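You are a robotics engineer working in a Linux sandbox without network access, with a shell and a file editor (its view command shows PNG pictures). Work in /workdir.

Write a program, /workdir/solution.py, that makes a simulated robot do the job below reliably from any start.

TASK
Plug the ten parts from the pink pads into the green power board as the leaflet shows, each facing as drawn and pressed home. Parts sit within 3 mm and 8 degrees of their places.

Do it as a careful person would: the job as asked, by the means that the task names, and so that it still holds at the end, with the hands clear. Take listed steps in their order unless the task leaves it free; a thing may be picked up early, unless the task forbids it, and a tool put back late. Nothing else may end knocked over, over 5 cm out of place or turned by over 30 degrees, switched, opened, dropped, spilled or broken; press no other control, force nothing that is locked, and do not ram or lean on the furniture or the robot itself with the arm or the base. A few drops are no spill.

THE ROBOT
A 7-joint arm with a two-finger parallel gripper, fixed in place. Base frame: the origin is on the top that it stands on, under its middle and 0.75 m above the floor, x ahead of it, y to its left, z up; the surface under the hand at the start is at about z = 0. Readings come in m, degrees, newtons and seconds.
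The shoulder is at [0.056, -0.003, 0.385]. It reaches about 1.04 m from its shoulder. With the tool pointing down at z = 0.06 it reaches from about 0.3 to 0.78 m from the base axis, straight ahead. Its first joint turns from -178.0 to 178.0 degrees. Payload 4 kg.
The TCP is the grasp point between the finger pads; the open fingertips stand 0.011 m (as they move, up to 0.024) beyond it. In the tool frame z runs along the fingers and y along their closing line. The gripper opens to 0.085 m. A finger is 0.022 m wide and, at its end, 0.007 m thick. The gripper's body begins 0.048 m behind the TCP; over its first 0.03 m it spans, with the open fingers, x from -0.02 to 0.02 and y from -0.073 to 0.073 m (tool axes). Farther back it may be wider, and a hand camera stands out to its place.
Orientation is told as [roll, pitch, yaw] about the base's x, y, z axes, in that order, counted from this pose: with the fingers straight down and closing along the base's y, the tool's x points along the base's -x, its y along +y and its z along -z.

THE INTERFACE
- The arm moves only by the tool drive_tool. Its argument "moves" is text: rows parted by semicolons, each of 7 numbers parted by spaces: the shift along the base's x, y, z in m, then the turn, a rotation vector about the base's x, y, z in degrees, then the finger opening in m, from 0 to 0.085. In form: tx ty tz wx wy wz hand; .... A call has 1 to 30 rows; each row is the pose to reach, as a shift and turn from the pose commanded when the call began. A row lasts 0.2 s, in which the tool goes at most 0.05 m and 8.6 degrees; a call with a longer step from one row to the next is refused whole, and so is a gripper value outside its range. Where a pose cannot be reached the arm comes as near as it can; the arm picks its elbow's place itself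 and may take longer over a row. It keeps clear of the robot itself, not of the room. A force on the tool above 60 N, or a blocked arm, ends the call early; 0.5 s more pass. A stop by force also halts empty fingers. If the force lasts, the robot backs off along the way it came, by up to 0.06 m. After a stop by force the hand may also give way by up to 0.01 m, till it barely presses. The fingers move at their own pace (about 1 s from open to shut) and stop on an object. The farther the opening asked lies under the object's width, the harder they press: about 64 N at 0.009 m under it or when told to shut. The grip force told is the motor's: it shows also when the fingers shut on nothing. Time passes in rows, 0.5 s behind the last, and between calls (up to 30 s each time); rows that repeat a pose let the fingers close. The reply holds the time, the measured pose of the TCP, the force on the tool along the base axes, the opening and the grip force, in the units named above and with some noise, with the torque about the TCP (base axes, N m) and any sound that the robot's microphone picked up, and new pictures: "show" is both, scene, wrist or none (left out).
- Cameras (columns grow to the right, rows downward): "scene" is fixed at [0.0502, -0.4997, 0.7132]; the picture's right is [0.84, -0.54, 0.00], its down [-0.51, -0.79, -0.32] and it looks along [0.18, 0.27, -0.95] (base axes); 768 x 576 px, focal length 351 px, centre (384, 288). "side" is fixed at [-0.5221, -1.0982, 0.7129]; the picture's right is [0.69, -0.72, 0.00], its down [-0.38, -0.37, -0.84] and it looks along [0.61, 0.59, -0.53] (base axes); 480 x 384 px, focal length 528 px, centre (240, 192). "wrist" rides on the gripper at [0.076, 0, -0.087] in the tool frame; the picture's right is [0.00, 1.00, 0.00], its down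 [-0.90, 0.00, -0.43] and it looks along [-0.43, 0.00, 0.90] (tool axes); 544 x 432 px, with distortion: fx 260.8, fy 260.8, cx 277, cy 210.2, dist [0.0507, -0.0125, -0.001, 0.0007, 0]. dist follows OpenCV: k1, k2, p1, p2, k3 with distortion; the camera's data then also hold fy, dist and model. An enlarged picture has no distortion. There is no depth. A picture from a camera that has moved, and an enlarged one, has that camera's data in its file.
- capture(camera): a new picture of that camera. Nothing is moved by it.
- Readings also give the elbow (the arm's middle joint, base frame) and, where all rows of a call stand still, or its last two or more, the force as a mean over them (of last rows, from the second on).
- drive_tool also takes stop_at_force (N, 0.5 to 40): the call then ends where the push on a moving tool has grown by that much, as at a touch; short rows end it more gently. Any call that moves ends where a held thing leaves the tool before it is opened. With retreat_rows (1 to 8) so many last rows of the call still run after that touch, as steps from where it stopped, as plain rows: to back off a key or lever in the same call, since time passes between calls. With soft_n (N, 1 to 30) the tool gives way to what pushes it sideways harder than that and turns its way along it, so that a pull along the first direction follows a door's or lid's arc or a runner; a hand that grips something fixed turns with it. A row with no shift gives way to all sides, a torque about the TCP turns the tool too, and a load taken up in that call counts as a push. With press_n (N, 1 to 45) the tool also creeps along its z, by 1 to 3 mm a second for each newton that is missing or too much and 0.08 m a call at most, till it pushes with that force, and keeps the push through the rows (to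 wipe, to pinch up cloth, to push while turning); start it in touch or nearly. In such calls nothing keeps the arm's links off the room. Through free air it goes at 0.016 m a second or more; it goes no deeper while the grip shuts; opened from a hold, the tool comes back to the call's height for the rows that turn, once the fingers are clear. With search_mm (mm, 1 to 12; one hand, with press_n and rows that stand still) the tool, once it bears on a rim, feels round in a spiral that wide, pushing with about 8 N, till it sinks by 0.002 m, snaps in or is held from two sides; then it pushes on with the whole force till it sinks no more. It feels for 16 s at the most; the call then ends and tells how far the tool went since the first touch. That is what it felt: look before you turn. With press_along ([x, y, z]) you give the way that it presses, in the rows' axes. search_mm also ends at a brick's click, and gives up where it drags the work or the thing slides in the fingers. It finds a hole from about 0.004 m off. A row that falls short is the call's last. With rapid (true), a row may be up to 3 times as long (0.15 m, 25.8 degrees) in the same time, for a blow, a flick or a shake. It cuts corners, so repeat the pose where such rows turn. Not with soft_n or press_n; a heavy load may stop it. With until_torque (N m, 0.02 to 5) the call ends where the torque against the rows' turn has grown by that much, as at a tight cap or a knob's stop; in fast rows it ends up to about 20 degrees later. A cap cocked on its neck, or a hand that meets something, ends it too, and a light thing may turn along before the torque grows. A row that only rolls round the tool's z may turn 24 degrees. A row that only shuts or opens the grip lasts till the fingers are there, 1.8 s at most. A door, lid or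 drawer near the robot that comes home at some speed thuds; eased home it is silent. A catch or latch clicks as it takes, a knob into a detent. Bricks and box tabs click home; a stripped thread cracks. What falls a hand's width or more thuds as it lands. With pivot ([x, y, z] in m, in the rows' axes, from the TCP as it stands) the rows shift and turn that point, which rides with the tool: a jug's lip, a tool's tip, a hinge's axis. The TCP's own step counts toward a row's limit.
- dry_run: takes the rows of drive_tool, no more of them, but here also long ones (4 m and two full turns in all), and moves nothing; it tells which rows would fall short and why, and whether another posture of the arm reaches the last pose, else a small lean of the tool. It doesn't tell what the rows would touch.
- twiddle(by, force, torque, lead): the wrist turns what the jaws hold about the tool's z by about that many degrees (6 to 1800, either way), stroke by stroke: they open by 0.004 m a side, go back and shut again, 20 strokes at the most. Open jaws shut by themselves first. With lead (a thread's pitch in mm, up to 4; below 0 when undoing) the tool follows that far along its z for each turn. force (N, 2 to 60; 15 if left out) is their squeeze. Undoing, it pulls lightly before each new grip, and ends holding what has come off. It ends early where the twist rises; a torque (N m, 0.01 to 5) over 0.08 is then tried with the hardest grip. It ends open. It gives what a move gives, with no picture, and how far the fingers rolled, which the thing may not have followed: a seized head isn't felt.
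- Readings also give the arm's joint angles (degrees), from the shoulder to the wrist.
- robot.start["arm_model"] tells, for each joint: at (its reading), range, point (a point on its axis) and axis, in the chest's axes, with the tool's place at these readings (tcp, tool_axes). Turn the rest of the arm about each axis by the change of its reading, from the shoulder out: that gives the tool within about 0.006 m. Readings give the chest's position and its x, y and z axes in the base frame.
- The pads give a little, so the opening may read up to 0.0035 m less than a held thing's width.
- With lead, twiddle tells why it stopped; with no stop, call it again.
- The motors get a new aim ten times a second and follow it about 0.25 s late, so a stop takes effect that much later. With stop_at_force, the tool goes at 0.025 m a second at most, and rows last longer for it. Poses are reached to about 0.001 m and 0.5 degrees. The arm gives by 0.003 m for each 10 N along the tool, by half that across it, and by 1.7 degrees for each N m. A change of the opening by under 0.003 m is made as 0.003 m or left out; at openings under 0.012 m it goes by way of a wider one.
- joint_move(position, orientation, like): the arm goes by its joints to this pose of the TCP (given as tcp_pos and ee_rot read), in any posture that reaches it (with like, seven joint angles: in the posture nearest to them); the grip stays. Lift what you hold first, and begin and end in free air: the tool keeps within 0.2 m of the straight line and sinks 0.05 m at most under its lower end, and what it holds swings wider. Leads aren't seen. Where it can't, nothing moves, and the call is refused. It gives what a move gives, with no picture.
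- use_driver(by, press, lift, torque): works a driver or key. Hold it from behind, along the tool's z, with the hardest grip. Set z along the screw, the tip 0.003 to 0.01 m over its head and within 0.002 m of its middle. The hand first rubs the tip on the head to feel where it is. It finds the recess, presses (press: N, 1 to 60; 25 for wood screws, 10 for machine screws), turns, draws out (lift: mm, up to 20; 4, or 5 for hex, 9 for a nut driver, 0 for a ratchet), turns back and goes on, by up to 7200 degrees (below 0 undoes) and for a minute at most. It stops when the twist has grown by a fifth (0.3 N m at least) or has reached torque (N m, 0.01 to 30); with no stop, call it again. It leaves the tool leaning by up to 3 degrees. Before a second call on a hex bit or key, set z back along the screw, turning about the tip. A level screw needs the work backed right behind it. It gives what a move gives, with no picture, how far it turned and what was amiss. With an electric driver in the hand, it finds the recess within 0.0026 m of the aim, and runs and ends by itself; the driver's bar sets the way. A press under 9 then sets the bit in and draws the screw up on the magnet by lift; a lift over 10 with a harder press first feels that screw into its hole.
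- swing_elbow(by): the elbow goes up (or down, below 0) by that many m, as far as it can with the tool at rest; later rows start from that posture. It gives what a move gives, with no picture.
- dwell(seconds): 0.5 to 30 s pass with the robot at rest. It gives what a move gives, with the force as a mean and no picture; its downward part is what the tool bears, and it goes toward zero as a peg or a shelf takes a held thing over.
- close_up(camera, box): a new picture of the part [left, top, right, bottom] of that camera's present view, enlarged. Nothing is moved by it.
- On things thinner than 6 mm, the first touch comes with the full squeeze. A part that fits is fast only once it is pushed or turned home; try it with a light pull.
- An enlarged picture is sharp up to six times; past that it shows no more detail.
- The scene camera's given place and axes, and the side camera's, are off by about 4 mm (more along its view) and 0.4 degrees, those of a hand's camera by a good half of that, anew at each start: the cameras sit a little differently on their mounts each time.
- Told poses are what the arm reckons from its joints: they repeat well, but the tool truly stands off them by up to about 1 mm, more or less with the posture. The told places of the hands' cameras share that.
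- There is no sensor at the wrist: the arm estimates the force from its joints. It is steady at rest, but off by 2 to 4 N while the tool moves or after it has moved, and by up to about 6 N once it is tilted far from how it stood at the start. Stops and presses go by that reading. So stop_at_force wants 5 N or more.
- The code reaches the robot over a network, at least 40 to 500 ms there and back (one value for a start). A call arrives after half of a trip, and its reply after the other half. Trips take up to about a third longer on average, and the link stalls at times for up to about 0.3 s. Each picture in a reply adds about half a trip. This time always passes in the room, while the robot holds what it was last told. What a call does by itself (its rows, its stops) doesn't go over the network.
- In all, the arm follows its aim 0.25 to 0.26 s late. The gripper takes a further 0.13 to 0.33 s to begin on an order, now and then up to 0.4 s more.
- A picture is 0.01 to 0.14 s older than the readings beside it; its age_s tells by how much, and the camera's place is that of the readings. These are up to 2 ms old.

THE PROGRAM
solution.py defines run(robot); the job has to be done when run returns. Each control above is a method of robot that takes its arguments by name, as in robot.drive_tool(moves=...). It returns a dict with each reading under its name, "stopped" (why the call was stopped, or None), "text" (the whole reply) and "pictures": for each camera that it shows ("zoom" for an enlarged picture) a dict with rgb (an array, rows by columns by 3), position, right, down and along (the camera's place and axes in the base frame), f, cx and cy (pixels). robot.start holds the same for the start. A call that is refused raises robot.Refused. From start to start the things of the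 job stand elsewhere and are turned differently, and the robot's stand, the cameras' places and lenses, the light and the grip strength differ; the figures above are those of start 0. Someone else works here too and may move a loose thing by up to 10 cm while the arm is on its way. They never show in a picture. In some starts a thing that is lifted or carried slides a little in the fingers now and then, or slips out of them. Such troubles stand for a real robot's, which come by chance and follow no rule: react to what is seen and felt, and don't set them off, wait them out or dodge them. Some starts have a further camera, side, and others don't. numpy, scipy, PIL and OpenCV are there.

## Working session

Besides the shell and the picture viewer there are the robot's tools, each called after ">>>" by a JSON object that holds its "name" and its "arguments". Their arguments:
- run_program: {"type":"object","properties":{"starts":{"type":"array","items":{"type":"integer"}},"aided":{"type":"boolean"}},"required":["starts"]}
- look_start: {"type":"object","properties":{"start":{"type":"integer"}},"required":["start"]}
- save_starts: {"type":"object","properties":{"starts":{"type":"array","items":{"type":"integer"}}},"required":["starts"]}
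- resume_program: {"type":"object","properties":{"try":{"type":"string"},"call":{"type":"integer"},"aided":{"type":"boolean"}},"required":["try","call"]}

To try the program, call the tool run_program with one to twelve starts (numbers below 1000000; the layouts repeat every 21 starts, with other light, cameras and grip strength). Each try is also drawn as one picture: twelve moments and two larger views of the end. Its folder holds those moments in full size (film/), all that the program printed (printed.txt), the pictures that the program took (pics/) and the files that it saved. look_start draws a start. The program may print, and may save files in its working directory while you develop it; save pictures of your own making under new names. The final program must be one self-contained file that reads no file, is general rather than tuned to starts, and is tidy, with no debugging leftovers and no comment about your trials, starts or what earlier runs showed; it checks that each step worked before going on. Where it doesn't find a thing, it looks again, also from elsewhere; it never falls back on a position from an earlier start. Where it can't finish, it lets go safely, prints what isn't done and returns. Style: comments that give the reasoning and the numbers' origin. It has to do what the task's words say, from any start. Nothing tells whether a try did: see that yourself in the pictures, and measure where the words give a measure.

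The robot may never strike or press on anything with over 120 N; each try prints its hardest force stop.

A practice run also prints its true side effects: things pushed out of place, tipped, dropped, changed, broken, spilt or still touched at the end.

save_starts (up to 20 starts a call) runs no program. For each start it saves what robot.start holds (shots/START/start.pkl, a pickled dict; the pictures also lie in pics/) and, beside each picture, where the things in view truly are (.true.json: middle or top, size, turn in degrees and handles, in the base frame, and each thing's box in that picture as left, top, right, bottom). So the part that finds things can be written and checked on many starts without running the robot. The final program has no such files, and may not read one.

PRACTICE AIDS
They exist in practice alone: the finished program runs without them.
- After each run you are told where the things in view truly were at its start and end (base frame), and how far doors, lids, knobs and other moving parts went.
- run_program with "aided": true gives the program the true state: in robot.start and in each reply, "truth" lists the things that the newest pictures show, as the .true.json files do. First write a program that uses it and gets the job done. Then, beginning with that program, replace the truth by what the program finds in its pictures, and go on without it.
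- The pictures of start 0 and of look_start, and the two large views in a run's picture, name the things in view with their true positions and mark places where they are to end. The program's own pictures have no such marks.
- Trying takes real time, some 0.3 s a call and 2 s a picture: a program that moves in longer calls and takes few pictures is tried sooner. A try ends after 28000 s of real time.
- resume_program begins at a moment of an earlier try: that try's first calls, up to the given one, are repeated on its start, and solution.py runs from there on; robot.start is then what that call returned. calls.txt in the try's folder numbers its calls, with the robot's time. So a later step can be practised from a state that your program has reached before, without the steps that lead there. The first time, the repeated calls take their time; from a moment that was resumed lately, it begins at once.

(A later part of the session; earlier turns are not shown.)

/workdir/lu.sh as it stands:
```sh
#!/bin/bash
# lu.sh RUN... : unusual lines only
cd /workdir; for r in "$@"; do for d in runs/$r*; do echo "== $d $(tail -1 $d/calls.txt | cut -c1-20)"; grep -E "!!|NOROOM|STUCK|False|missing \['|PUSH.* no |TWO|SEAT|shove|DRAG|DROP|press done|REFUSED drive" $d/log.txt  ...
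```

>>> {"name": "run_program", "arguments": {"starts": [324,325,326,327,328,329,330,331,332,341]}}

```text
start 324: the program ran to its end; ended at 1195 s after 711 calls; force stops 0; side effects: none; picture: runs/057_start324/film.png
truly, at the start (base frame, m): power board middle [0.066, -0.431, 0.016], turned -92.0 degrees; controller module middle [0.088, -0.17, 0.018], turned -85.0 degrees; display module middle [0.113, -0.275, 0.012], turned 127.0 degrees; driver module middle [0.033, -0.165, 0.022], turned 5.0 degrees; driver module middle [0.035, -0.25, 0.022], turned -85.0 degrees; radio module middle [-0.018, -0.213, 0.03], turned -85.0 degrees; relay middle [0.068, -0.601, 0.014], turned 0.0 degrees; relay middle [0.095, -0.687, 0.025], turned 0.0 degrees; red blade fuse middle [0.041, -0.687, 0.02], turned -90.0 degrees; blue blade fuse middle [0.105, -0.572, 0.008], turned 24.0 degrees; terminal plug middle [-0.014, -0.597, 0.013], turned 144.0 degrees; relay pad middle [0.045, -0.645, 0.009], turned -90.0 degrees; lamp circuit board middle [0.225, -0.42, 0.011], turned -99.0 degrees; pliers middle [0.208, -0.583, 0.008], turned -73.0 degrees; solder reel middle [0.215, -0.325, 0.011], turned -90.0 degrees; module pad middle [0.039, -0.207, 0.011], turned -85.0 degrees
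truly, at the end (base frame, m): power board middle [0.066, -0.432, 0.016], turned -92.0 degrees; controller module middle [0.098, -0.371, 0.032], turned -92.0 degrees; display module middle [0.04, -0.37, 0.032], turned -92.0 degrees; driver module middle [0.039, -0.424, 0.035], turned -92.0 degrees; driver module middle [0.099, -0.426, 0.035], turned -92.0 degrees; radio module middle [0.108, -0.468, 0.044], turned -92.0 degrees; relay middle [0.025, -0.465, 0.039], turned -92.0 degrees; relay middle [0.067, -0.466, 0.039], turned -92.0 degrees; red blade fuse middle [0.106, -0.512, 0.034], turned 88.0 degrees; blue blade fuse middle [0.068, -0.511, 0.034], turned 88.0 degrees; terminal plug middle [0.024, -0.509, 0.035], turned -92.0 degrees; pin header offcut middle [0.176, -0.361, 0.001], turned -110.0 degrees; lamp circuit board middle [0.225, -0.42, 0.011], turned -99.0 degrees; solder reel middle [0.215, -0.325, 0.011], turned -90.0 degrees; pliers middle [0.208, -0.583, 0.008], turned -73.0 degrees; relay pad middle [0.045, -0.645, 0.009], turned -90.0 degrees
truly, parts that move: brass wool slides from 0 (shut) to 12 (open) mm: -0 at the start, -0 to -0 on the way, -0 at the end; caster ball turns from 0 (shut) to 360 (open) degrees: 0 at the start, 0 to 0 on the way, 0 at the end
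All ten parts are plugged in.
[1, 1, 1, 1, 1, 1, 1, 1, 1, 1] 1485 s real

start 325: the program ran to its end; ended at 1891 s after 995 calls; force stops 0; side effects: none; picture: runs/057_start325/film.png
truly, at the start (base frame, m): power board middle [0.067, -0.421, 0.016], turned -84.0 degrees; controller module middle [0.086, -0.176, 0.018], turned -92.0 degrees; display module middle [0.079, -0.251, 0.018], turned -2.0 degrees; driver module middle [0.033, -0.165, 0.022], turned -2.0 degrees; driver module middle [0.023, -0.248, 0.022], turned -92.0 degrees; radio module middle [-0.024, -0.205, 0.03], turned -92.0 degrees; relay middle [0.021, -0.647, 0.014], turned 147.0 degrees; relay middle [0.101, -0.684, 0.025], turned -4.0 degrees; red blade fuse middle [0.048, -0.68, 0.02], turned -94.0 degrees; blue blade fuse middle [-0.031, -0.682, 0.007], turned -92.0 degrees; terminal plug middle [0.034, -0.567, 0.013], turned -167.0 degrees; module pad middle [0.033, -0.207, 0.011], turned -92.0 degrees; relay pad middle [0.054, -0.639, 0.009], turned -94.0 degrees
truly, at the end (base frame, m): power board middle [0.066, -0.435, 0.016], turned -83.0 degrees; controller module middle [0.088, -0.37, 0.032], turned -83.0 degrees; display module middle [0.031, -0.377, 0.032], turned -83.0 degrees; driver module middle [0.037, -0.431, 0.035], turned -83.0 degrees; driver module middle [0.097, -0.424, 0.035], turned -83.0 degrees; radio module middle [0.112, -0.464, 0.044], turned -83.0 degrees; relay middle [0.03, -0.474, 0.039], turned -83.0 degrees; relay middle [0.072, -0.469, 0.039], turned -83.0 degrees; red blade fuse middle [0.117, -0.508, 0.034], turned -83.0 degrees; blue blade fuse middle [0.079, -0.512, 0.034], turned 97.0 degrees; terminal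 plug middle [0.035, -0.518, 0.035], turned -83.0 degrees; relay pad middle [0.054, -0.639, 0.009], turned -94.0 degrees; pliers middle [0.208, -0.583, 0.008], turned -73.0 degrees; lamp circuit board middle [0.225, -0.42, 0.011], turned -99.0 degrees; pin header offcut middle [0.176, -0.361, 0.001], turned -110.0 degrees; pin header offcut middle [0.273, -0.481, 0.001], turned -60.0 degrees
truly, parts that move: brass wool slides from 0 (shut) to 12 (open) mm: -0 at the start, -0 to -0 on the way, -0 at the end
the part slipped out of the fingers; looking again
the tool fell short of its place; looking again
All ten parts are plugged in.
[1, 1, 1, 1, 1, 1, 1, 1, 1, 1] 2215 s real

start 326: the program ran to its end; ended at 1028 s after 696 calls; force stops 0; side effects: none; picture: runs/057_start326/film.png
truly, at the start (base frame, m): power board middle [0.062, -0.439, 0.016], turned -94.0 degrees; controller module middle [0.093, -0.178, 0.018], turned -97.0 degrees; display module middle [0.08, -0.252, 0.018], turned -7.0 degrees; driver module middle [0.04, -0.163, 0.022], turned -7.0 degrees; driver module middle [0.025, -0.246, 0.022], turned -97.0 degrees; radio module middle [-0.019, -0.198, 0.03], turned -97.0 degrees; relay middle [0.121, -0.601, 0.014], turned -99.0 degrees; relay middle [0.095, -0.687, 0.025], turned 0.0 degrees; red blade fuse middle [0.041, -0.687, 0.02], turned -90.0 degrees; blue blade fuse middle [-0.024, -0.661, 0.008], turned 1.0 degrees; terminal plug middle [-0.002, -0.696, 0.013], turned 40.0 degrees; relay pad middle [0.045, -0.645, 0.009], turned -90.0 degrees; module pad middle [0.037, -0.205, 0.011], turned -97.0 degrees
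truly, at the end (base frame, m): power board middle [0.062, -0.44, 0.016], turned -94.0 degrees; controller module middle [0.097, -0.38, 0.032], turned -94.0 degrees; display module middle [0.039, -0.376, 0.032], turned -94.0 degrees; driver module middle [0.035, -0.43, 0.035], turned -94.0 degrees; driver module middle [0.095, -0.435, 0.035], turned -94.0 degrees; radio module middle [0.102, -0.477, 0.044], turned -94.0 degrees; relay middle [0.062, -0.474, 0.039], turned -95.0 degrees; relay middle [0.02, -0.471, 0.039], turned -94.0 degrees; red blade fuse middle [0.098, -0.521, 0.034], turned -94.0 degrees; blue blade fuse middle [0.06, -0.518, 0.034], turned 86.0 degrees; terminal plug middle [0.016, -0.515, 0.035], turned -94.0 degrees; relay pad middle [0.045, -0.645, 0.009], turned -90.0 degrees; pliers middle [0.208, -0.583, 0.008], turned -73.0 degrees; lamp circuit board middle [0.225, -0.42, 0.011], turned -99.0 degrees; solder reel middle [0.215, -0.325, 0.011], turned -90.0 degrees; brass wool middle [0.33, -0.39, 0.022], slid to -0.0 (shut 0.0, open 0.012)
truly, parts that move: brass wool slides from 0 (shut) to 12 (open) mm: -0 at the start, -0 to -0 on the way, -0 at the end; caster ball turns from 0 (shut) to 360 (open) degrees: 0 at the start, 0 to 0 on the way, 0 at the end
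All ten parts are plugged in.
[1, 1, 1, 1, 1, 1, 1, 1, 1, 1] 1305 s real

start 327: the program ran to its end; ended at 962 s after 635 calls; force stops 0; side effects: none; picture: runs/057_start327/film.png
truly, at the start (base frame, m): power board middle [0.064, -0.42, 0.016], turned -86.0 degrees; controller module middle [0.076, -0.172, 0.018], turned -85.0 degrees; display module middle [0.079, -0.246, 0.018], turned 5.0 degrees; driver module middle [0.021, -0.168, 0.022], turned 5.0 degrees; driver module middle [0.023, -0.252, 0.022], turned -85.0 degrees; radio module middle [-0.029, -0.215, 0.03], turned -85.0 degrees; relay middle [-0.018, -0.577, 0.014], turned 73.0 degrees; relay middle [0.107, -0.687, 0.025], turned 1.0 degrees; red blade fuse middle [0.053, -0.688, 0.02], turned -89.0 degrees; blue blade fuse middle [0.026, -0.686, 0.008], turned -155.0 degrees; terminal plug middle [0.096, -0.558, 0.008], turned 161.0 degrees; lamp circuit board middle [0.225, -0.42, 0.011], turned -99.0 degrees; relay pad middle [0.056, -0.646, 0.009], turned -89.0 degrees; pliers middle [0.208, -0.583, 0.008], turned -73.0 degrees; solder reel middle [0.215, -0.325, 0.011], turned -90.0 degrees; module pad middle [0.027, -0.209, 0.011], turned -85.0 degrees
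truly, at the end (base frame, m): power board middle [0.065, -0.421, 0.016], turned -85.0 degrees; controller module middle [0.09, -0.356, 0.032], turned -85.0 degrees; display module middle [0.032, -0.362, 0.032], turned -85.0 degrees; driver module middle [0.037, -0.416, 0.035], turned -85.0 degrees; driver module middle [0.097, -0.411, 0.035], turned -85.0 degrees; radio module middle [0.111, -0.451, 0.044], turned -85.0 degrees; relay middle [0.07, -0.455, 0.039], turned -85.0 degrees; relay middle [0.028, -0.458, 0.039], turned -86.0 degrees; red blade fuse middle [0.114, -0.496, 0.034], turned -85.0 degrees; blue blade fuse middle [0.076, -0.499, 0.034], turned 95.0 degrees; terminal plug middle [0.032, -0.502, 0.035], turned -85.0 degrees; pin header offcut middle [0.176, -0.361, 0.001], turned -110.0 degrees; module pad middle [0.027, -0.209, 0.011], turned -84.0 degrees; solder reel middle [0.215, -0.325, 0.011], turned -90.0 degrees; lamp circuit board middle [0.225, -0.42, 0.011], turned -99.0 degrees; relay pad middle [0.056, -0.645, 0.009], turned -89.0 degrees
truly, parts that move: brass wool slides from 0 (shut) to 12 (open) mm: -0 at the start, -0 to -0 on the way, -0 at the end
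All ten parts are plugged in.
[1, 1, 1, 1, 1, 1, 1, 1, 1, 1] 1206 s real

start 328: the program ran to its end; ended at 1217 s after 745 calls; force stops 0; side effects: none; picture: runs/057_start328/film.png
truly, at the start (base frame, m): power board middle [0.062, -0.433, 0.016], turned -86.0 degrees; controller module middle [0.081, -0.184, 0.018], turned -85.0 degrees; display module middle [0.084, -0.259, 0.018], turned 5.0 degrees; driver module middle [0.027, -0.179, 0.022], turned 5.0 degrees; driver module middle [0.028, -0.264, 0.022], turned -85.0 degrees; radio module middle [-0.024, -0.226, 0.03], turned -85.0 degrees; relay middle [0.129, -0.64, 0.013], turned 142.0 degrees; relay middle [0.095, -0.687, 0.025], turned 0.0 degrees; red blade fuse middle [0.041, -0.687, 0.02], turned -90.0 degrees; blue blade fuse middle [0.003, -0.723, 0.007], turned -3.0 degrees; terminal plug middle [0.129, -0.727, 0.008], turned 8.0 degrees
truly, at the end (base frame, m): power board middle [0.062, -0.434, 0.016], turned -85.0 degrees; controller module middle [0.087, -0.369, 0.032], turned -86.0 degrees; display module middle [0.029, -0.375, 0.032], turned -85.0 degrees; driver module middle [0.033, -0.429, 0.035], turned -85.0 degrees; driver module middle [0.093, -0.424, 0.035], turned -86.0 degrees; radio module middle [0.107, -0.465, 0.044], turned -86.0 degrees; relay middle [0.067, -0.468, 0.039], turned -85.0 degrees; relay middle [0.025, -0.471, 0.039], turned -85.0 degrees; red blade fuse middle [0.11, -0.508, 0.034], turned -85.0 degrees; blue blade fuse middle [0.072, -0.512, 0.034], turned 95.0 degrees; terminal plug middle [0.028, -0.515, 0.035], turned -86.0 degrees; pin header offcut middle [0.176, -0.361, 0.001], turned -110.0 degrees; lamp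 circuit board middle [0.225, -0.42, 0.011], turned -99.0 degrees; solder reel middle [0.215, -0.325, 0.011], turned -90.0 degrees; module pad middle [0.032, -0.221, 0.011], turned -85.0 degrees; pliers middle [0.208, -0.583, 0.008], turned -73.0 degrees
truly, parts that move: brass wool slides from 0 (shut) to 12 (open) mm: -0 at the start, -0 to -0 on the way, -0 at the end; rover switch turns from -10 (shut) to 10 (open) degrees: -10 at the start, -10 to -10 on the way, -10 at the end
All ten parts are plugged in.
[1, 1, 1, 1, 1, 1, 1, 1, 1, 1] 1436 s real

start 329: the program ran to its end; ended at 1403 s after 761 calls; force stops 0; side effects: none; picture: runs/057_start329/film.png
truly, at the start (base frame, m): power board middle [0.043, -0.432, 0.016], turned -94.0 degrees; controller module middle [0.074, -0.175, 0.018], turned -87.0 degrees; display module middle [0.073, -0.25, 0.018], turned 3.0 degrees; driver module middle [0.019, -0.168, 0.022], turned 3.0 degrees; driver module middle [0.017, -0.253, 0.022], turned -87.0 degrees; radio module middle [-0.033, -0.213, 0.03], turned -87.0 degrees; relay middle [0.126, -0.631, 0.014], turned -69.0 degrees; relay middle [0.093, -0.685, 0.025], turned -2.0 degrees; red blade fuse middle [0.039, -0.683, 0.02], turned -92.0 degrees; blue blade fuse middle [0.121, -0.72, 0.008], turned -4.0 degrees; terminal plug middle [0.058, -0.721, 0.011], turned 24.0 degrees; lamp circuit board middle [0.225, -0.42, 0.011], turned -99.0 degrees; solder reel middle [0.215, -0.325, 0.011], turned -90.0 degrees; pin header offcut middle [0.176, -0.361, 0.001], turned -110.0 degrees; brass wool middle [0.33, -0.39, 0.022], slid to -0.0 (shut 0.0, open 0.012); pin header offcut middle [0.273, -0.481, 0.001], turned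 -60.0 degrees
truly, at the end (base frame, m): power board middle [0.043, -0.433, 0.016], turned -94.0 degrees; controller module middle [0.078, -0.372, 0.032], turned -94.0 degrees; display module middle [0.02, -0.369, 0.032], turned -94.0 degrees; driver module middle [0.016, -0.423, 0.035], turned -94.0 degrees; driver module middle [0.076, -0.427, 0.035], turned -94.0 degrees; radio module middle [0.083, -0.47, 0.044], turned -94.0 degrees; relay middle [0.043, -0.467, 0.039], turned -95.0 degrees; relay middle [0.001, -0.464, 0.039], turned -95.0 degrees; red blade fuse middle [0.079, -0.514, 0.034], turned 86.0 degrees; blue blade fuse middle [0.042, -0.511, 0.034], turned 86.0 degrees; terminal plug middle [-0.002, -0.508, 0.035], turned -95.0 degrees; module pad middle [0.023, -0.21, 0.011], turned -87.0 degrees; pin header offcut middle [0.176, -0.361, 0.001], turned -110.0 degrees; solder reel middle [0.215, -0.325, 0.011], turned -90.0 degrees; lamp circuit board middle [0.225, -0.42, 0.011], turned -99.0 degrees; relay pad middle [0.045, -0.641, 0.009], turned -92.0 degrees
truly, parts that move: brass wool slides from 0 (shut) to 12 (open) mm: -0 at the start, -0 to -0 on the way, -0 at the end
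All ten parts are plugged in.
[1, 1, 1, 1, 1, 1, 1, 1, 1, 1] 1679 s real

start 330: the program ran to its end; ended at 1525 s after 835 calls; force stops 0; side effects: none; picture: runs/057_start330/film.png
truly, at the start (base frame, m): power board middle [0.05, -0.43, 0.016], turned -90.0 degrees; controller module middle [0.076, -0.168, 0.018], turned -84.0 degrees; display module middle [0.117, -0.259, 0.01], turned -48.0 degrees; driver module middle [0.022, -0.165, 0.022], turned 6.0 degrees; driver module middle [0.025, -0.249, 0.022], turned -84.0 degrees; radio module middle [-0.029, -0.212, 0.03], turned -84.0 degrees; relay middle [0.074, -0.56, 0.01], turned 175.0 degrees; relay middle [0.095, -0.687, 0.025], turned 0.0 degrees; red blade fuse middle [0.041, -0.687, 0.02], turned -90.0 degrees; blue blade fuse middle [-0.02, -0.667, 0.008], turned 149.0 degrees; terminal plug middle [0.035, -0.729, 0.01], turned 90.0 degrees; relay pad middle [0.045, -0.645, 0.009], turned -90.0 degrees; module pad middle [0.028, -0.206, 0.011], turned -84.0 degrees; lamp circuit board middle [0.225, -0.42, 0.011], turned -99.0 degrees; pliers middle [0.208, -0.583, 0.008], turned -73.0 degrees; solder reel middle [0.215, -0.325, 0.011], turned -90.0 degrees
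truly, at the end (base frame, m): power board middle [0.05, -0.431, 0.016], turned -90.0 degrees; controller module middle [0.08, -0.368, 0.032], turned -90.0 degrees; display module middle [0.022, -0.369, 0.032], turned -90.0 degrees; driver module middle [0.022, -0.423, 0.035], turned -90.0 degrees; driver module middle [0.082, -0.423, 0.035], turned -90.0 degrees; radio module middle [0.093, -0.465, 0.044], turned -90.0 degrees; relay middle [0.01, -0.465, 0.039], turned -90.0 degrees; relay middle [0.052, -0.465, 0.039], turned -90.0 degrees; red blade fuse middle [0.092, -0.509, 0.034], turned 90.0 degrees; blue blade fuse middle [0.054, -0.509, 0.034], turned 90.0 degrees; terminal plug middle [0.01, -0.509, 0.035], turned -90.0 degrees; pin header offcut middle [0.176, -0.361, 0.001], turned -110.0 degrees; module pad middle [0.028, -0.206, 0.011], turned -84.0 degrees; lamp circuit board middle [0.225, -0.42, 0.011], turned -99.0 degrees; solder reel middle [0.215, -0.325, 0.011], turned -90.0 degrees; relay pad middle [0.045, -0.645, 0.009], turned -90.0 degrees
truly, parts that move: brass wool slides from 0 (shut) to 12 (open) mm: -0 at the start, -0 to -0 on the way, -0 at the end; caster ball turns from 0 (shut) to 360 (open) degrees: 0 at the start, 0 to 0 on the way, 0 at the end; rover switch turns from -10 (shut) to 10 (open) degrees: -10 at the start, -10 to -10 on the way, -10 at the end
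All ten parts are plugged in.
[1, 1, 1, 1, 1, 1, 1, 1, 1, 1] 1746 s real

start 331: the program ran to its end; ended at 1954 s after 987 calls; force stops 0; side effects: none; picture: runs/057_start331/film.png
truly, at the start (base frame, m): power board middle [0.032, -0.463, 0.016], turned -7.0 degrees; controller module middle [0.072, -0.202, 0.018], turned -86.0 degrees; display module middle [0.073, -0.277, 0.018], turned 4.0 degrees; driver module middle [0.018, -0.196, 0.022], turned 4.0 degrees; driver module middle [0.017, -0.281, 0.022], turned -86.0 degrees; radio module middle [-0.034, -0.242, 0.03], turned -86.0 degrees; relay middle [0.086, -0.733, 0.011], turned 115.0 degrees; relay middle [0.095, -0.687, 0.025], turned 0.0 degrees; red blade fuse middle [0.041, -0.687, 0.02], turned -90.0 degrees; blue blade fuse middle [0.13, -0.647, 0.006], turned -2.0 degrees; terminal plug middle [0.019, -0.634, 0.013], turned 27.0 degrees; lamp circuit board middle [0.225, -0.42, 0.011], turned -99.0 degrees; brass wool middle [0.33, -0.39, 0.022], slid to -0.0 (shut 0.0, open 0.012); pin header offcut middle [0.273, -0.481, 0.001], turned -60.0 degrees; pin header offcut middle [0.29, -0.464, 0.001], turned 10.0 degrees; fume extractor switch middle [0.52, -0.495, 0.149], turned to -10.0 degrees (shut -10.0, open 10.0)
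truly, at the end (base frame, m): power board middle [0.032, -0.464, 0.016], turned -7.0 degrees; controller module middle [-0.027, -0.427, 0.032], turned -7.0 degrees; display module middle [-0.034, -0.484, 0.032], turned -7.0 degrees; driver module middle [0.02, -0.491, 0.035], turned -7.0 degrees; driver module middle [0.028, -0.432, 0.035], turned -7.0 degrees; radio module middle [0.071, -0.426, 0.044], turned -7.0 degrees; relay middle [0.066, -0.466, 0.039], turned -7.0 degrees; relay middle [0.06, -0.508, 0.039], turned -7.0 degrees; red blade fuse middle [0.114, -0.432, 0.034], turned 173.0 degrees; blue blade fuse middle [0.11, -0.47, 0.034], turned -7.0 degrees; terminal plug middle [0.104, -0.514, 0.035], turned -7.0 degrees; module pad middle [0.023, -0.238, 0.011], turned -86.0 degrees; lamp circuit board middle [0.225, -0.42, 0.011], turned -99.0 degrees; relay pad middle [0.045, -0.646, 0.009], turned -90.0 degrees; solder reel middle [0.215, -0.325, 0.011], turned -90.0 degrees; pliers middle [0.208, -0.583, 0.008], turned -73.0 degrees
truly, parts that move: brass wool slides from 0 (shut) to 12 (open) mm: -0 at the start, -0 to -0 on the way, -0 at the end; fume extractor switch turns from -10 (shut) to 10 (open) degrees: -10 at the start, -10 to -10 on the way, -10 at the end; rover switch turns from -10 (shut) to 10 (open) degrees: -10 at the start, -10 to -10 on the way, -10 at the end; right drive wheel turns from 0 (shut) to 360 (open) degrees: 0 at the start, 0 to 0 on the way, 0 at the end
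the part slipped out of the fingers; looking again
the part slipped out of the fingers; looking again
the terminal plug (POWER) is not where it was; looking again
the terminal plug (POWER) is nowhere in sight; looking again
All ten parts are plugged in.
[1, 1, 1, 1, 1, 1, 1, 1, 1, 1] 2211 s real

start 332: the program ran to its end; ended at 1091 s after 746 calls; force stops 0; side effects: none; picture: runs/057_start332/film.png
truly, at the start (base frame, m): power board middle [0.043, -0.429, 0.016], turned -94.0 degrees; controller module middle [0.089, -0.182, 0.018], turned -99.0 degrees; display module middle [0.08, -0.288, 0.012], turned 137.0 degrees; driver module middle [0.037, -0.165, 0.022], turned -9.0 degrees; driver module middle [0.018, -0.247, 0.022], turned -99.0 degrees; radio module middle [-0.024, -0.198, 0.03], turned -99.0 degrees; relay middle [0.141, -0.594, 0.008], turned -176.0 degrees; relay middle [0.095, -0.687, 0.025], turned 0.0 degrees; red blade fuse middle [0.041, -0.687, 0.02], turned -90.0 degrees; blue blade fuse middle [-0.022, -0.568, 0.007], turned 102.0 degrees; terminal plug middle [0.138, -0.637, 0.007], turned 26.0 degrees; brass wool middle [0.33, -0.39, 0.022], slid to -0.0 (shut 0.0, open 0.012); lamp circuit board middle [0.225, -0.42, 0.011], turned -99.0 degrees; fume extractor switch middle [0.52, -0.495, 0.149], turned to -10.0 degrees (shut -10.0, open 10.0); brass tip cleaner middle [0.33, -0.39, 0.015], turned -90.0 degrees; soldering iron middle [0.404, -0.31, 0.036], turned 0.0 degrees
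truly, at the end (base frame, m): power board middle [0.043, -0.43, 0.016], turned -94.0 degrees; controller module middle [0.077, -0.369, 0.032], turned -94.0 degrees; display module middle [0.019, -0.366, 0.032], turned -94.0 degrees; driver module middle [0.016, -0.42, 0.035], turned -94.0 degrees; driver module middle [0.075, -0.424, 0.035], turned -94.0 degrees; radio module middle [0.083, -0.467, 0.044], turned -93.0 degrees; relay middle [0.043, -0.464, 0.039], turned -94.0 degrees; relay middle [0.001, -0.461, 0.039], turned -94.0 degrees; red blade fuse middle [0.08, -0.511, 0.035], turned 86.0 degrees; blue blade fuse middle [0.042, -0.508, 0.034], turned -94.0 degrees; terminal plug middle [-0.002, -0.505, 0.035], turned -93.0 degrees; lamp circuit board middle [0.225, -0.42, 0.011], turned -99.0 degrees; pliers middle [0.208, -0.583, 0.008], turned -73.0 degrees; solder reel middle [0.215, -0.325, 0.011], turned -90.0 degrees; brass wool middle [0.33, -0.39, 0.022], slid to -0.0 (shut 0.0, open 0.012); brass tip cleaner middle [0.33, -0.39, 0.015], turned -90.0 degrees
truly, parts that move: brass wool slides from 0 (shut) to 12 (open) mm: -0 at the start, -0 to -0 on the way, -0 at the end; fume extractor switch turns from -10 (shut) to 10 (open) degrees: -10 at the start, -10 to -10 on the way, -10 at the end
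All ten parts are plugged in.
[1, 1, 1, 1, 1, 1, 1, 1, 1, 1] 1440 s real

start 341: the program ran to its end; ended at 1262 s after 836 calls; force stops 0; side effects: none; picture: runs/057_start341/film.png
truly, at the start (base frame, m): power board middle [0.07, -0.418, 0.016], turned -91.0 degrees; controller module middle [0.099, -0.175, 0.018], turned -93.0 degrees; display module middle [0.09, -0.249, 0.018], turned -3.0 degrees; driver module middle [0.045, -0.162, 0.022], turned -3.0 degrees; driver module middle [0.035, -0.246, 0.022], turned -93.0 degrees; radio module middle [-0.012, -0.201, 0.03], turned -93.0 degrees; relay middle [-0.001, -0.66, 0.014], turned -131.0 degrees; relay middle [0.103, -0.668, 0.025], turned 0.0 degrees; blue blade fuse middle [0.065, -0.7, 0.008], turned 73.0 degrees; terminal plug middle [0.01, -0.564, 0.013], turned 86.0 degrees; fume extractor switch middle [0.52, -0.495, 0.149], turned to -10.0 degrees (shut -10.0, open 10.0); brass wool middle [0.33, -0.39, 0.022], slid to -0.0 (shut 0.0, open 0.012); extractor rotor middle [0.513, -0.45, 0.074], turned to 0.0 degrees (shut 0.0, open 360.0); soldering iron middle [0.404, -0.31, 0.036], turned 0.0 degrees; brass tip cleaner middle [0.33, -0.39, 0.015], turned -90.0 degrees; fume extractor middle [0.52, -0.45, 0.073], turned -90.0 degrees
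truly, at the end (base frame, m): power board middle [0.071, -0.419, 0.016], turned -91.0 degrees; controller module middle [0.101, -0.357, 0.032], turned -91.0 degrees; display module middle [0.043, -0.357, 0.032], turned -91.0 degrees; driver module middle [0.043, -0.411, 0.035], turned -91.0 degrees; driver module middle [0.103, -0.412, 0.035], turned -91.0 degrees; radio module middle [0.113, -0.454, 0.044], turned -91.0 degrees; relay middle [0.072, -0.453, 0.039], turned -91.0 degrees; relay middle [0.03, -0.453, 0.039], turned -91.0 degrees; red blade fuse middle [0.112, -0.498, 0.034], turned -90.0 degrees; blue blade fuse middle [0.074, -0.497, 0.034], turned 89.0 degrees; terminal plug middle [0.03, -0.497, 0.035], turned -91.0 degrees; lamp circuit board middle [0.225, -0.42, 0.011], turned -99.0 degrees; pin header offcut middle [0.176, -0.361, 0.001], turned -110.0 degrees; solder reel middle [0.215, -0.325, 0.011], turned -90.0 degrees; pin header offcut middle [0.273, -0.481, 0.001], turned -60.0 degrees; pin header offcut middle [0.29, -0.464, 0.001], turned 10.0 degrees
truly, parts that move: fume extractor switch turns from -10 (shut) to 10 (open) degrees: -10 at the start, -10 to -10 on the way, -10 at the end; brass wool slides from 0 (shut) to 12 (open) mm: -0 at the start, -0 to -0 on the way, -0 at the end; extractor rotor turns from 0 (shut) to 360 (open) degrees: 0 at the start, 0 to 0 on the way, 0 at the end
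All ten parts are plugged in.
[1, 1, 1, 1, 1, 1, 1, 1, 1, 1] 1601 s real
```

```bash
cd /workdir && ./lu.sh 057_start325 | cut -c1-210 | head -50; grep -n "board \[" runs/057_start325/log.txt | grep -v "^[0-9]*:\[[0-9]*\]   board" | cut -c1-80
```

```text
== runs/057_start325 993 1890.4 s close_u
[33] spot missing ['blue fuse']
[483] PLAN blue fuse at [-29.4,-681.3,8.1] tilt118 TWO>86 7s w19.1 bite2.4 ax0 lean 28/4 camdn
[515] PLAN blue fuse at [110.1,-642.7,7.9] tilt86 SEAT 10s w19.1 bite2.7 ax0 lean 61/25 camdn
[530] !! travel Slipped the part slipped out of the fingers
[530] !! stand Slipped the part slipped out of the fingers
[557] spot missing ['blue fuse']
[561] spot missing ['blue fuse']
[566] spot missing ['blue fuse']
[575] inspect blue fuse False -0.09/0.21 [226.1,-452.6,10.5]
[575] spot missing ['blue fuse']
[580] spot missing ['blue fuse']
[585] spot missing ['blue fuse']
[590] spot missing ['blue fuse']
[596] spot missing ['blue fuse']
[602] spot missing ['blue fuse']
[607] spot missing ['blue fuse']
[611] spot missing ['blue fuse']
[624] PLAN blue fuse at [24.7,-692.0,18.6] tilt180 TWO>86 8s w19.1 bite2.4 ax0 lean 50/44 camdn
[660] PLAN blue fuse at [-15.4,-249.2,7.9] tilt86 TWO>86 13s w19.1 bite3.6 ax0 lean 1/1 camup
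[723] PUSH blue fuse 7.2@0 7.4@-1 no 17
[735] PUSH blue fuse 6.0@14 6.7@3 no 14
[769] PLAN terminal plug at [34.1,-571.2,12.5] tilt90 TWO>90 6s w20.8 bite8.7 ax0 lean 0/0 camdn
[851] PUSH terminal plug (0.4,0.7)7.0@2 6.4@6 6.3@10 6.3@16 6.2@20 6.2@24 [2/6.2] -0.2@17 -0.2@21 [2/-0.2] -0.
[857] !! insert Mishap the tool fell short of its place
[971] shows_home driver False 0.39 [-0.2,0.0,0.2,-0.7,0.9,0.3]
1:[23] board [67.1,-421.2,22.0] -83.9
225:[461] board [66.8,-421.7,22.0] -83.9
264:[547] board [66.9,-421.6,22.0] -83.8
408:[893] board [65.7,-435.2,22.0] -83.4
438:[965] board [65.9,-435.3,22.0] -83.4
451:[988] board [65.6,-435.0,22.0] -83.4
```

```bash
cd /workdir && ./lu.sh 057_start331 | cut -c1-190 | head -60
```

```text
== runs/057_start331 985 1953.6 s close_u
[299] PLAN NOROOM relay [79.5,-736.7,9.5] 1s
[310] shove done
[319] PLAN relay at [49.1,-736.7,7.5] tilt90 TWO>90 24s w32.0 bite5.3 ax2 lean 26/26 camdn
[503] PLAN blue fuse at [130.0,-643.5,5.8] tilt87 TWO>86 9s w18.8 bite4.5 ax2 lean 3/25 camdn
[529] PLAN blue fuse at [68.8,-649.2,7.9] tilt86 SEAT 7s w19.1 bite2.7 ax0 lean 46/40 camup
[624] PLAN terminal plug at [18.0,-630.5,12.5] tilt90 TWO>90 8s w22.0 bite6.6 ax2 lean 0/0 camdn
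[665] !! travel Slipped the part slipped out of the fingers
[665] !! insert Slipped the part slipped out of the fingers
[700] PLAN terminal plug at [-27.5,-558.4,15.0] tilt180 TWO>90 20s w13.0 bite4.2 ax1 lean 30/60 camup
[716] !! travel Slipped the part slipped out of the fingers
[716] !! put_down Slipped the part slipped out of the fingers
[750] PLAN terminal plug at [48.2,-287.1,16.5] tilt90 TWO>90 13s w13.0 bite11.0 ax1 lean 15/15 camdn
[755] !! pick Mishap the terminal plug is not where it was
[782] spot missing ['terminal plug']
[787] inspect terminal plug False 0.78/0.80 [48.1,-288.1,17.1]
[792] spot missing ['terminal plug']
[797] spot missing ['terminal plug']
[802] spot missing ['terminal plug']
[808] spot missing ['terminal plug']
[813] spot missing ['terminal plug']
[818] spot missing ['terminal plug']
[824] spot missing ['terminal plug']
[829] spot missing ['terminal plug']
[834] spot missing ['terminal plug']
[839] spot missing ['terminal plug']
[844] inspect terminal plug False 0.38/0.82 [48.0,-288.2,16.6]
[854] inspect terminal plug False -0.03/0.76 [102.2,-513.4,10.2]
[860] inspect terminal plug False -0.76/0.19 [333.5,-724.3,16.8]
[866] inspect terminal plug False -0.82/0.19 [319.9,-684.0,3.9]
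[872] inspect terminal plug False -0.75/0.20 [336.2,-727.1,5.3]
[903] PLAN terminal plug at [48.1,-288.0,16.5] tilt90 TWO>90 12s w13.0 bite11.0 ax1 lean 15/15 camdn
```

```bash
cd /workdir && ls && wc -l src/*.py && cat mk.sh && cat lr.sh && ./lr.sh 057_start325 845 895
```

```text
__pycache__
dev
keep
lg.sh
lh.sh
lr.sh
lu.sh
mk.sh
pics
runs
shots
solution.py
src
start0
tab.py
tmp
   105 src/a_geom.py
    71 src/a_space.py
   227 src/b_shape.py
   165 src/d_models.py
   313 src/e_arm.py
   199 src/f_sight.py
    72 src/g_plane.py
   380 src/h_bench.py
   330 src/i_plan.py
   515 src/j_job.py
  2377 total
#!/bin/bash
# mk.sh [extra files]: build solution.py
cd /workdir; python - src/[a-y]_*.py "$@" <<'E'
import sys
open('solution.py','w').write('\n\n\n'.join(open(f).read().strip('\n') for f in sys.argv[1:])+'\n')
E
python -m py_compile solution.py
#!/bin/bash
# lr.sh RUN from to [pattern to drop]
cd /workdir; awk -F'[][]' -v a=$2 -v b=$3 '$2>=a && $2<=b' runs/$1*/log.txt | grep -v "${4:-glide.*gap[0-9.]* *\(SNAP \)\?$}" | sed -E 's/ \([A-Z0-9 ]*\)//; s/  */ /g' | cut -c1-${5:-170}
[851] PUSH terminal plug (0.4,0.7)7.0@2 6.4@6 6.3@10 6.3@16 6.2@20 6.2@24 [2/6.2] -0.2@17 -0.2@21 [2/-0.2] -0.3@26 [2/-0.3] -0.3@31 [2/-0.3] -0.3@35 [2/-0.3] -0.4@38 [2/-
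[852] held [-0.2,0.5,-0.1] [0.3,-1.4,0.1] 0.62 grip 20.8 62N
[855] board [-0.4,-0.9,5.1] 0.41
[856] held [-0.1,0.5,-0.1] [0.2,-1.1,0.1] 0.49 grip 20.8 62N
[857] !! insert Mishap the tool fell short of its place
[866] held [0.3,0.2,0.2] [0.1,-0.3,0.1] 0.56 grip 20.8 61N
[870] grip 26.8 -> 26.4 0N F [-0.6,-3.2,-3.9]
[872] put_down done
[874] recovered
[893] board [65.7,-435.2,22.0] -83.4
```

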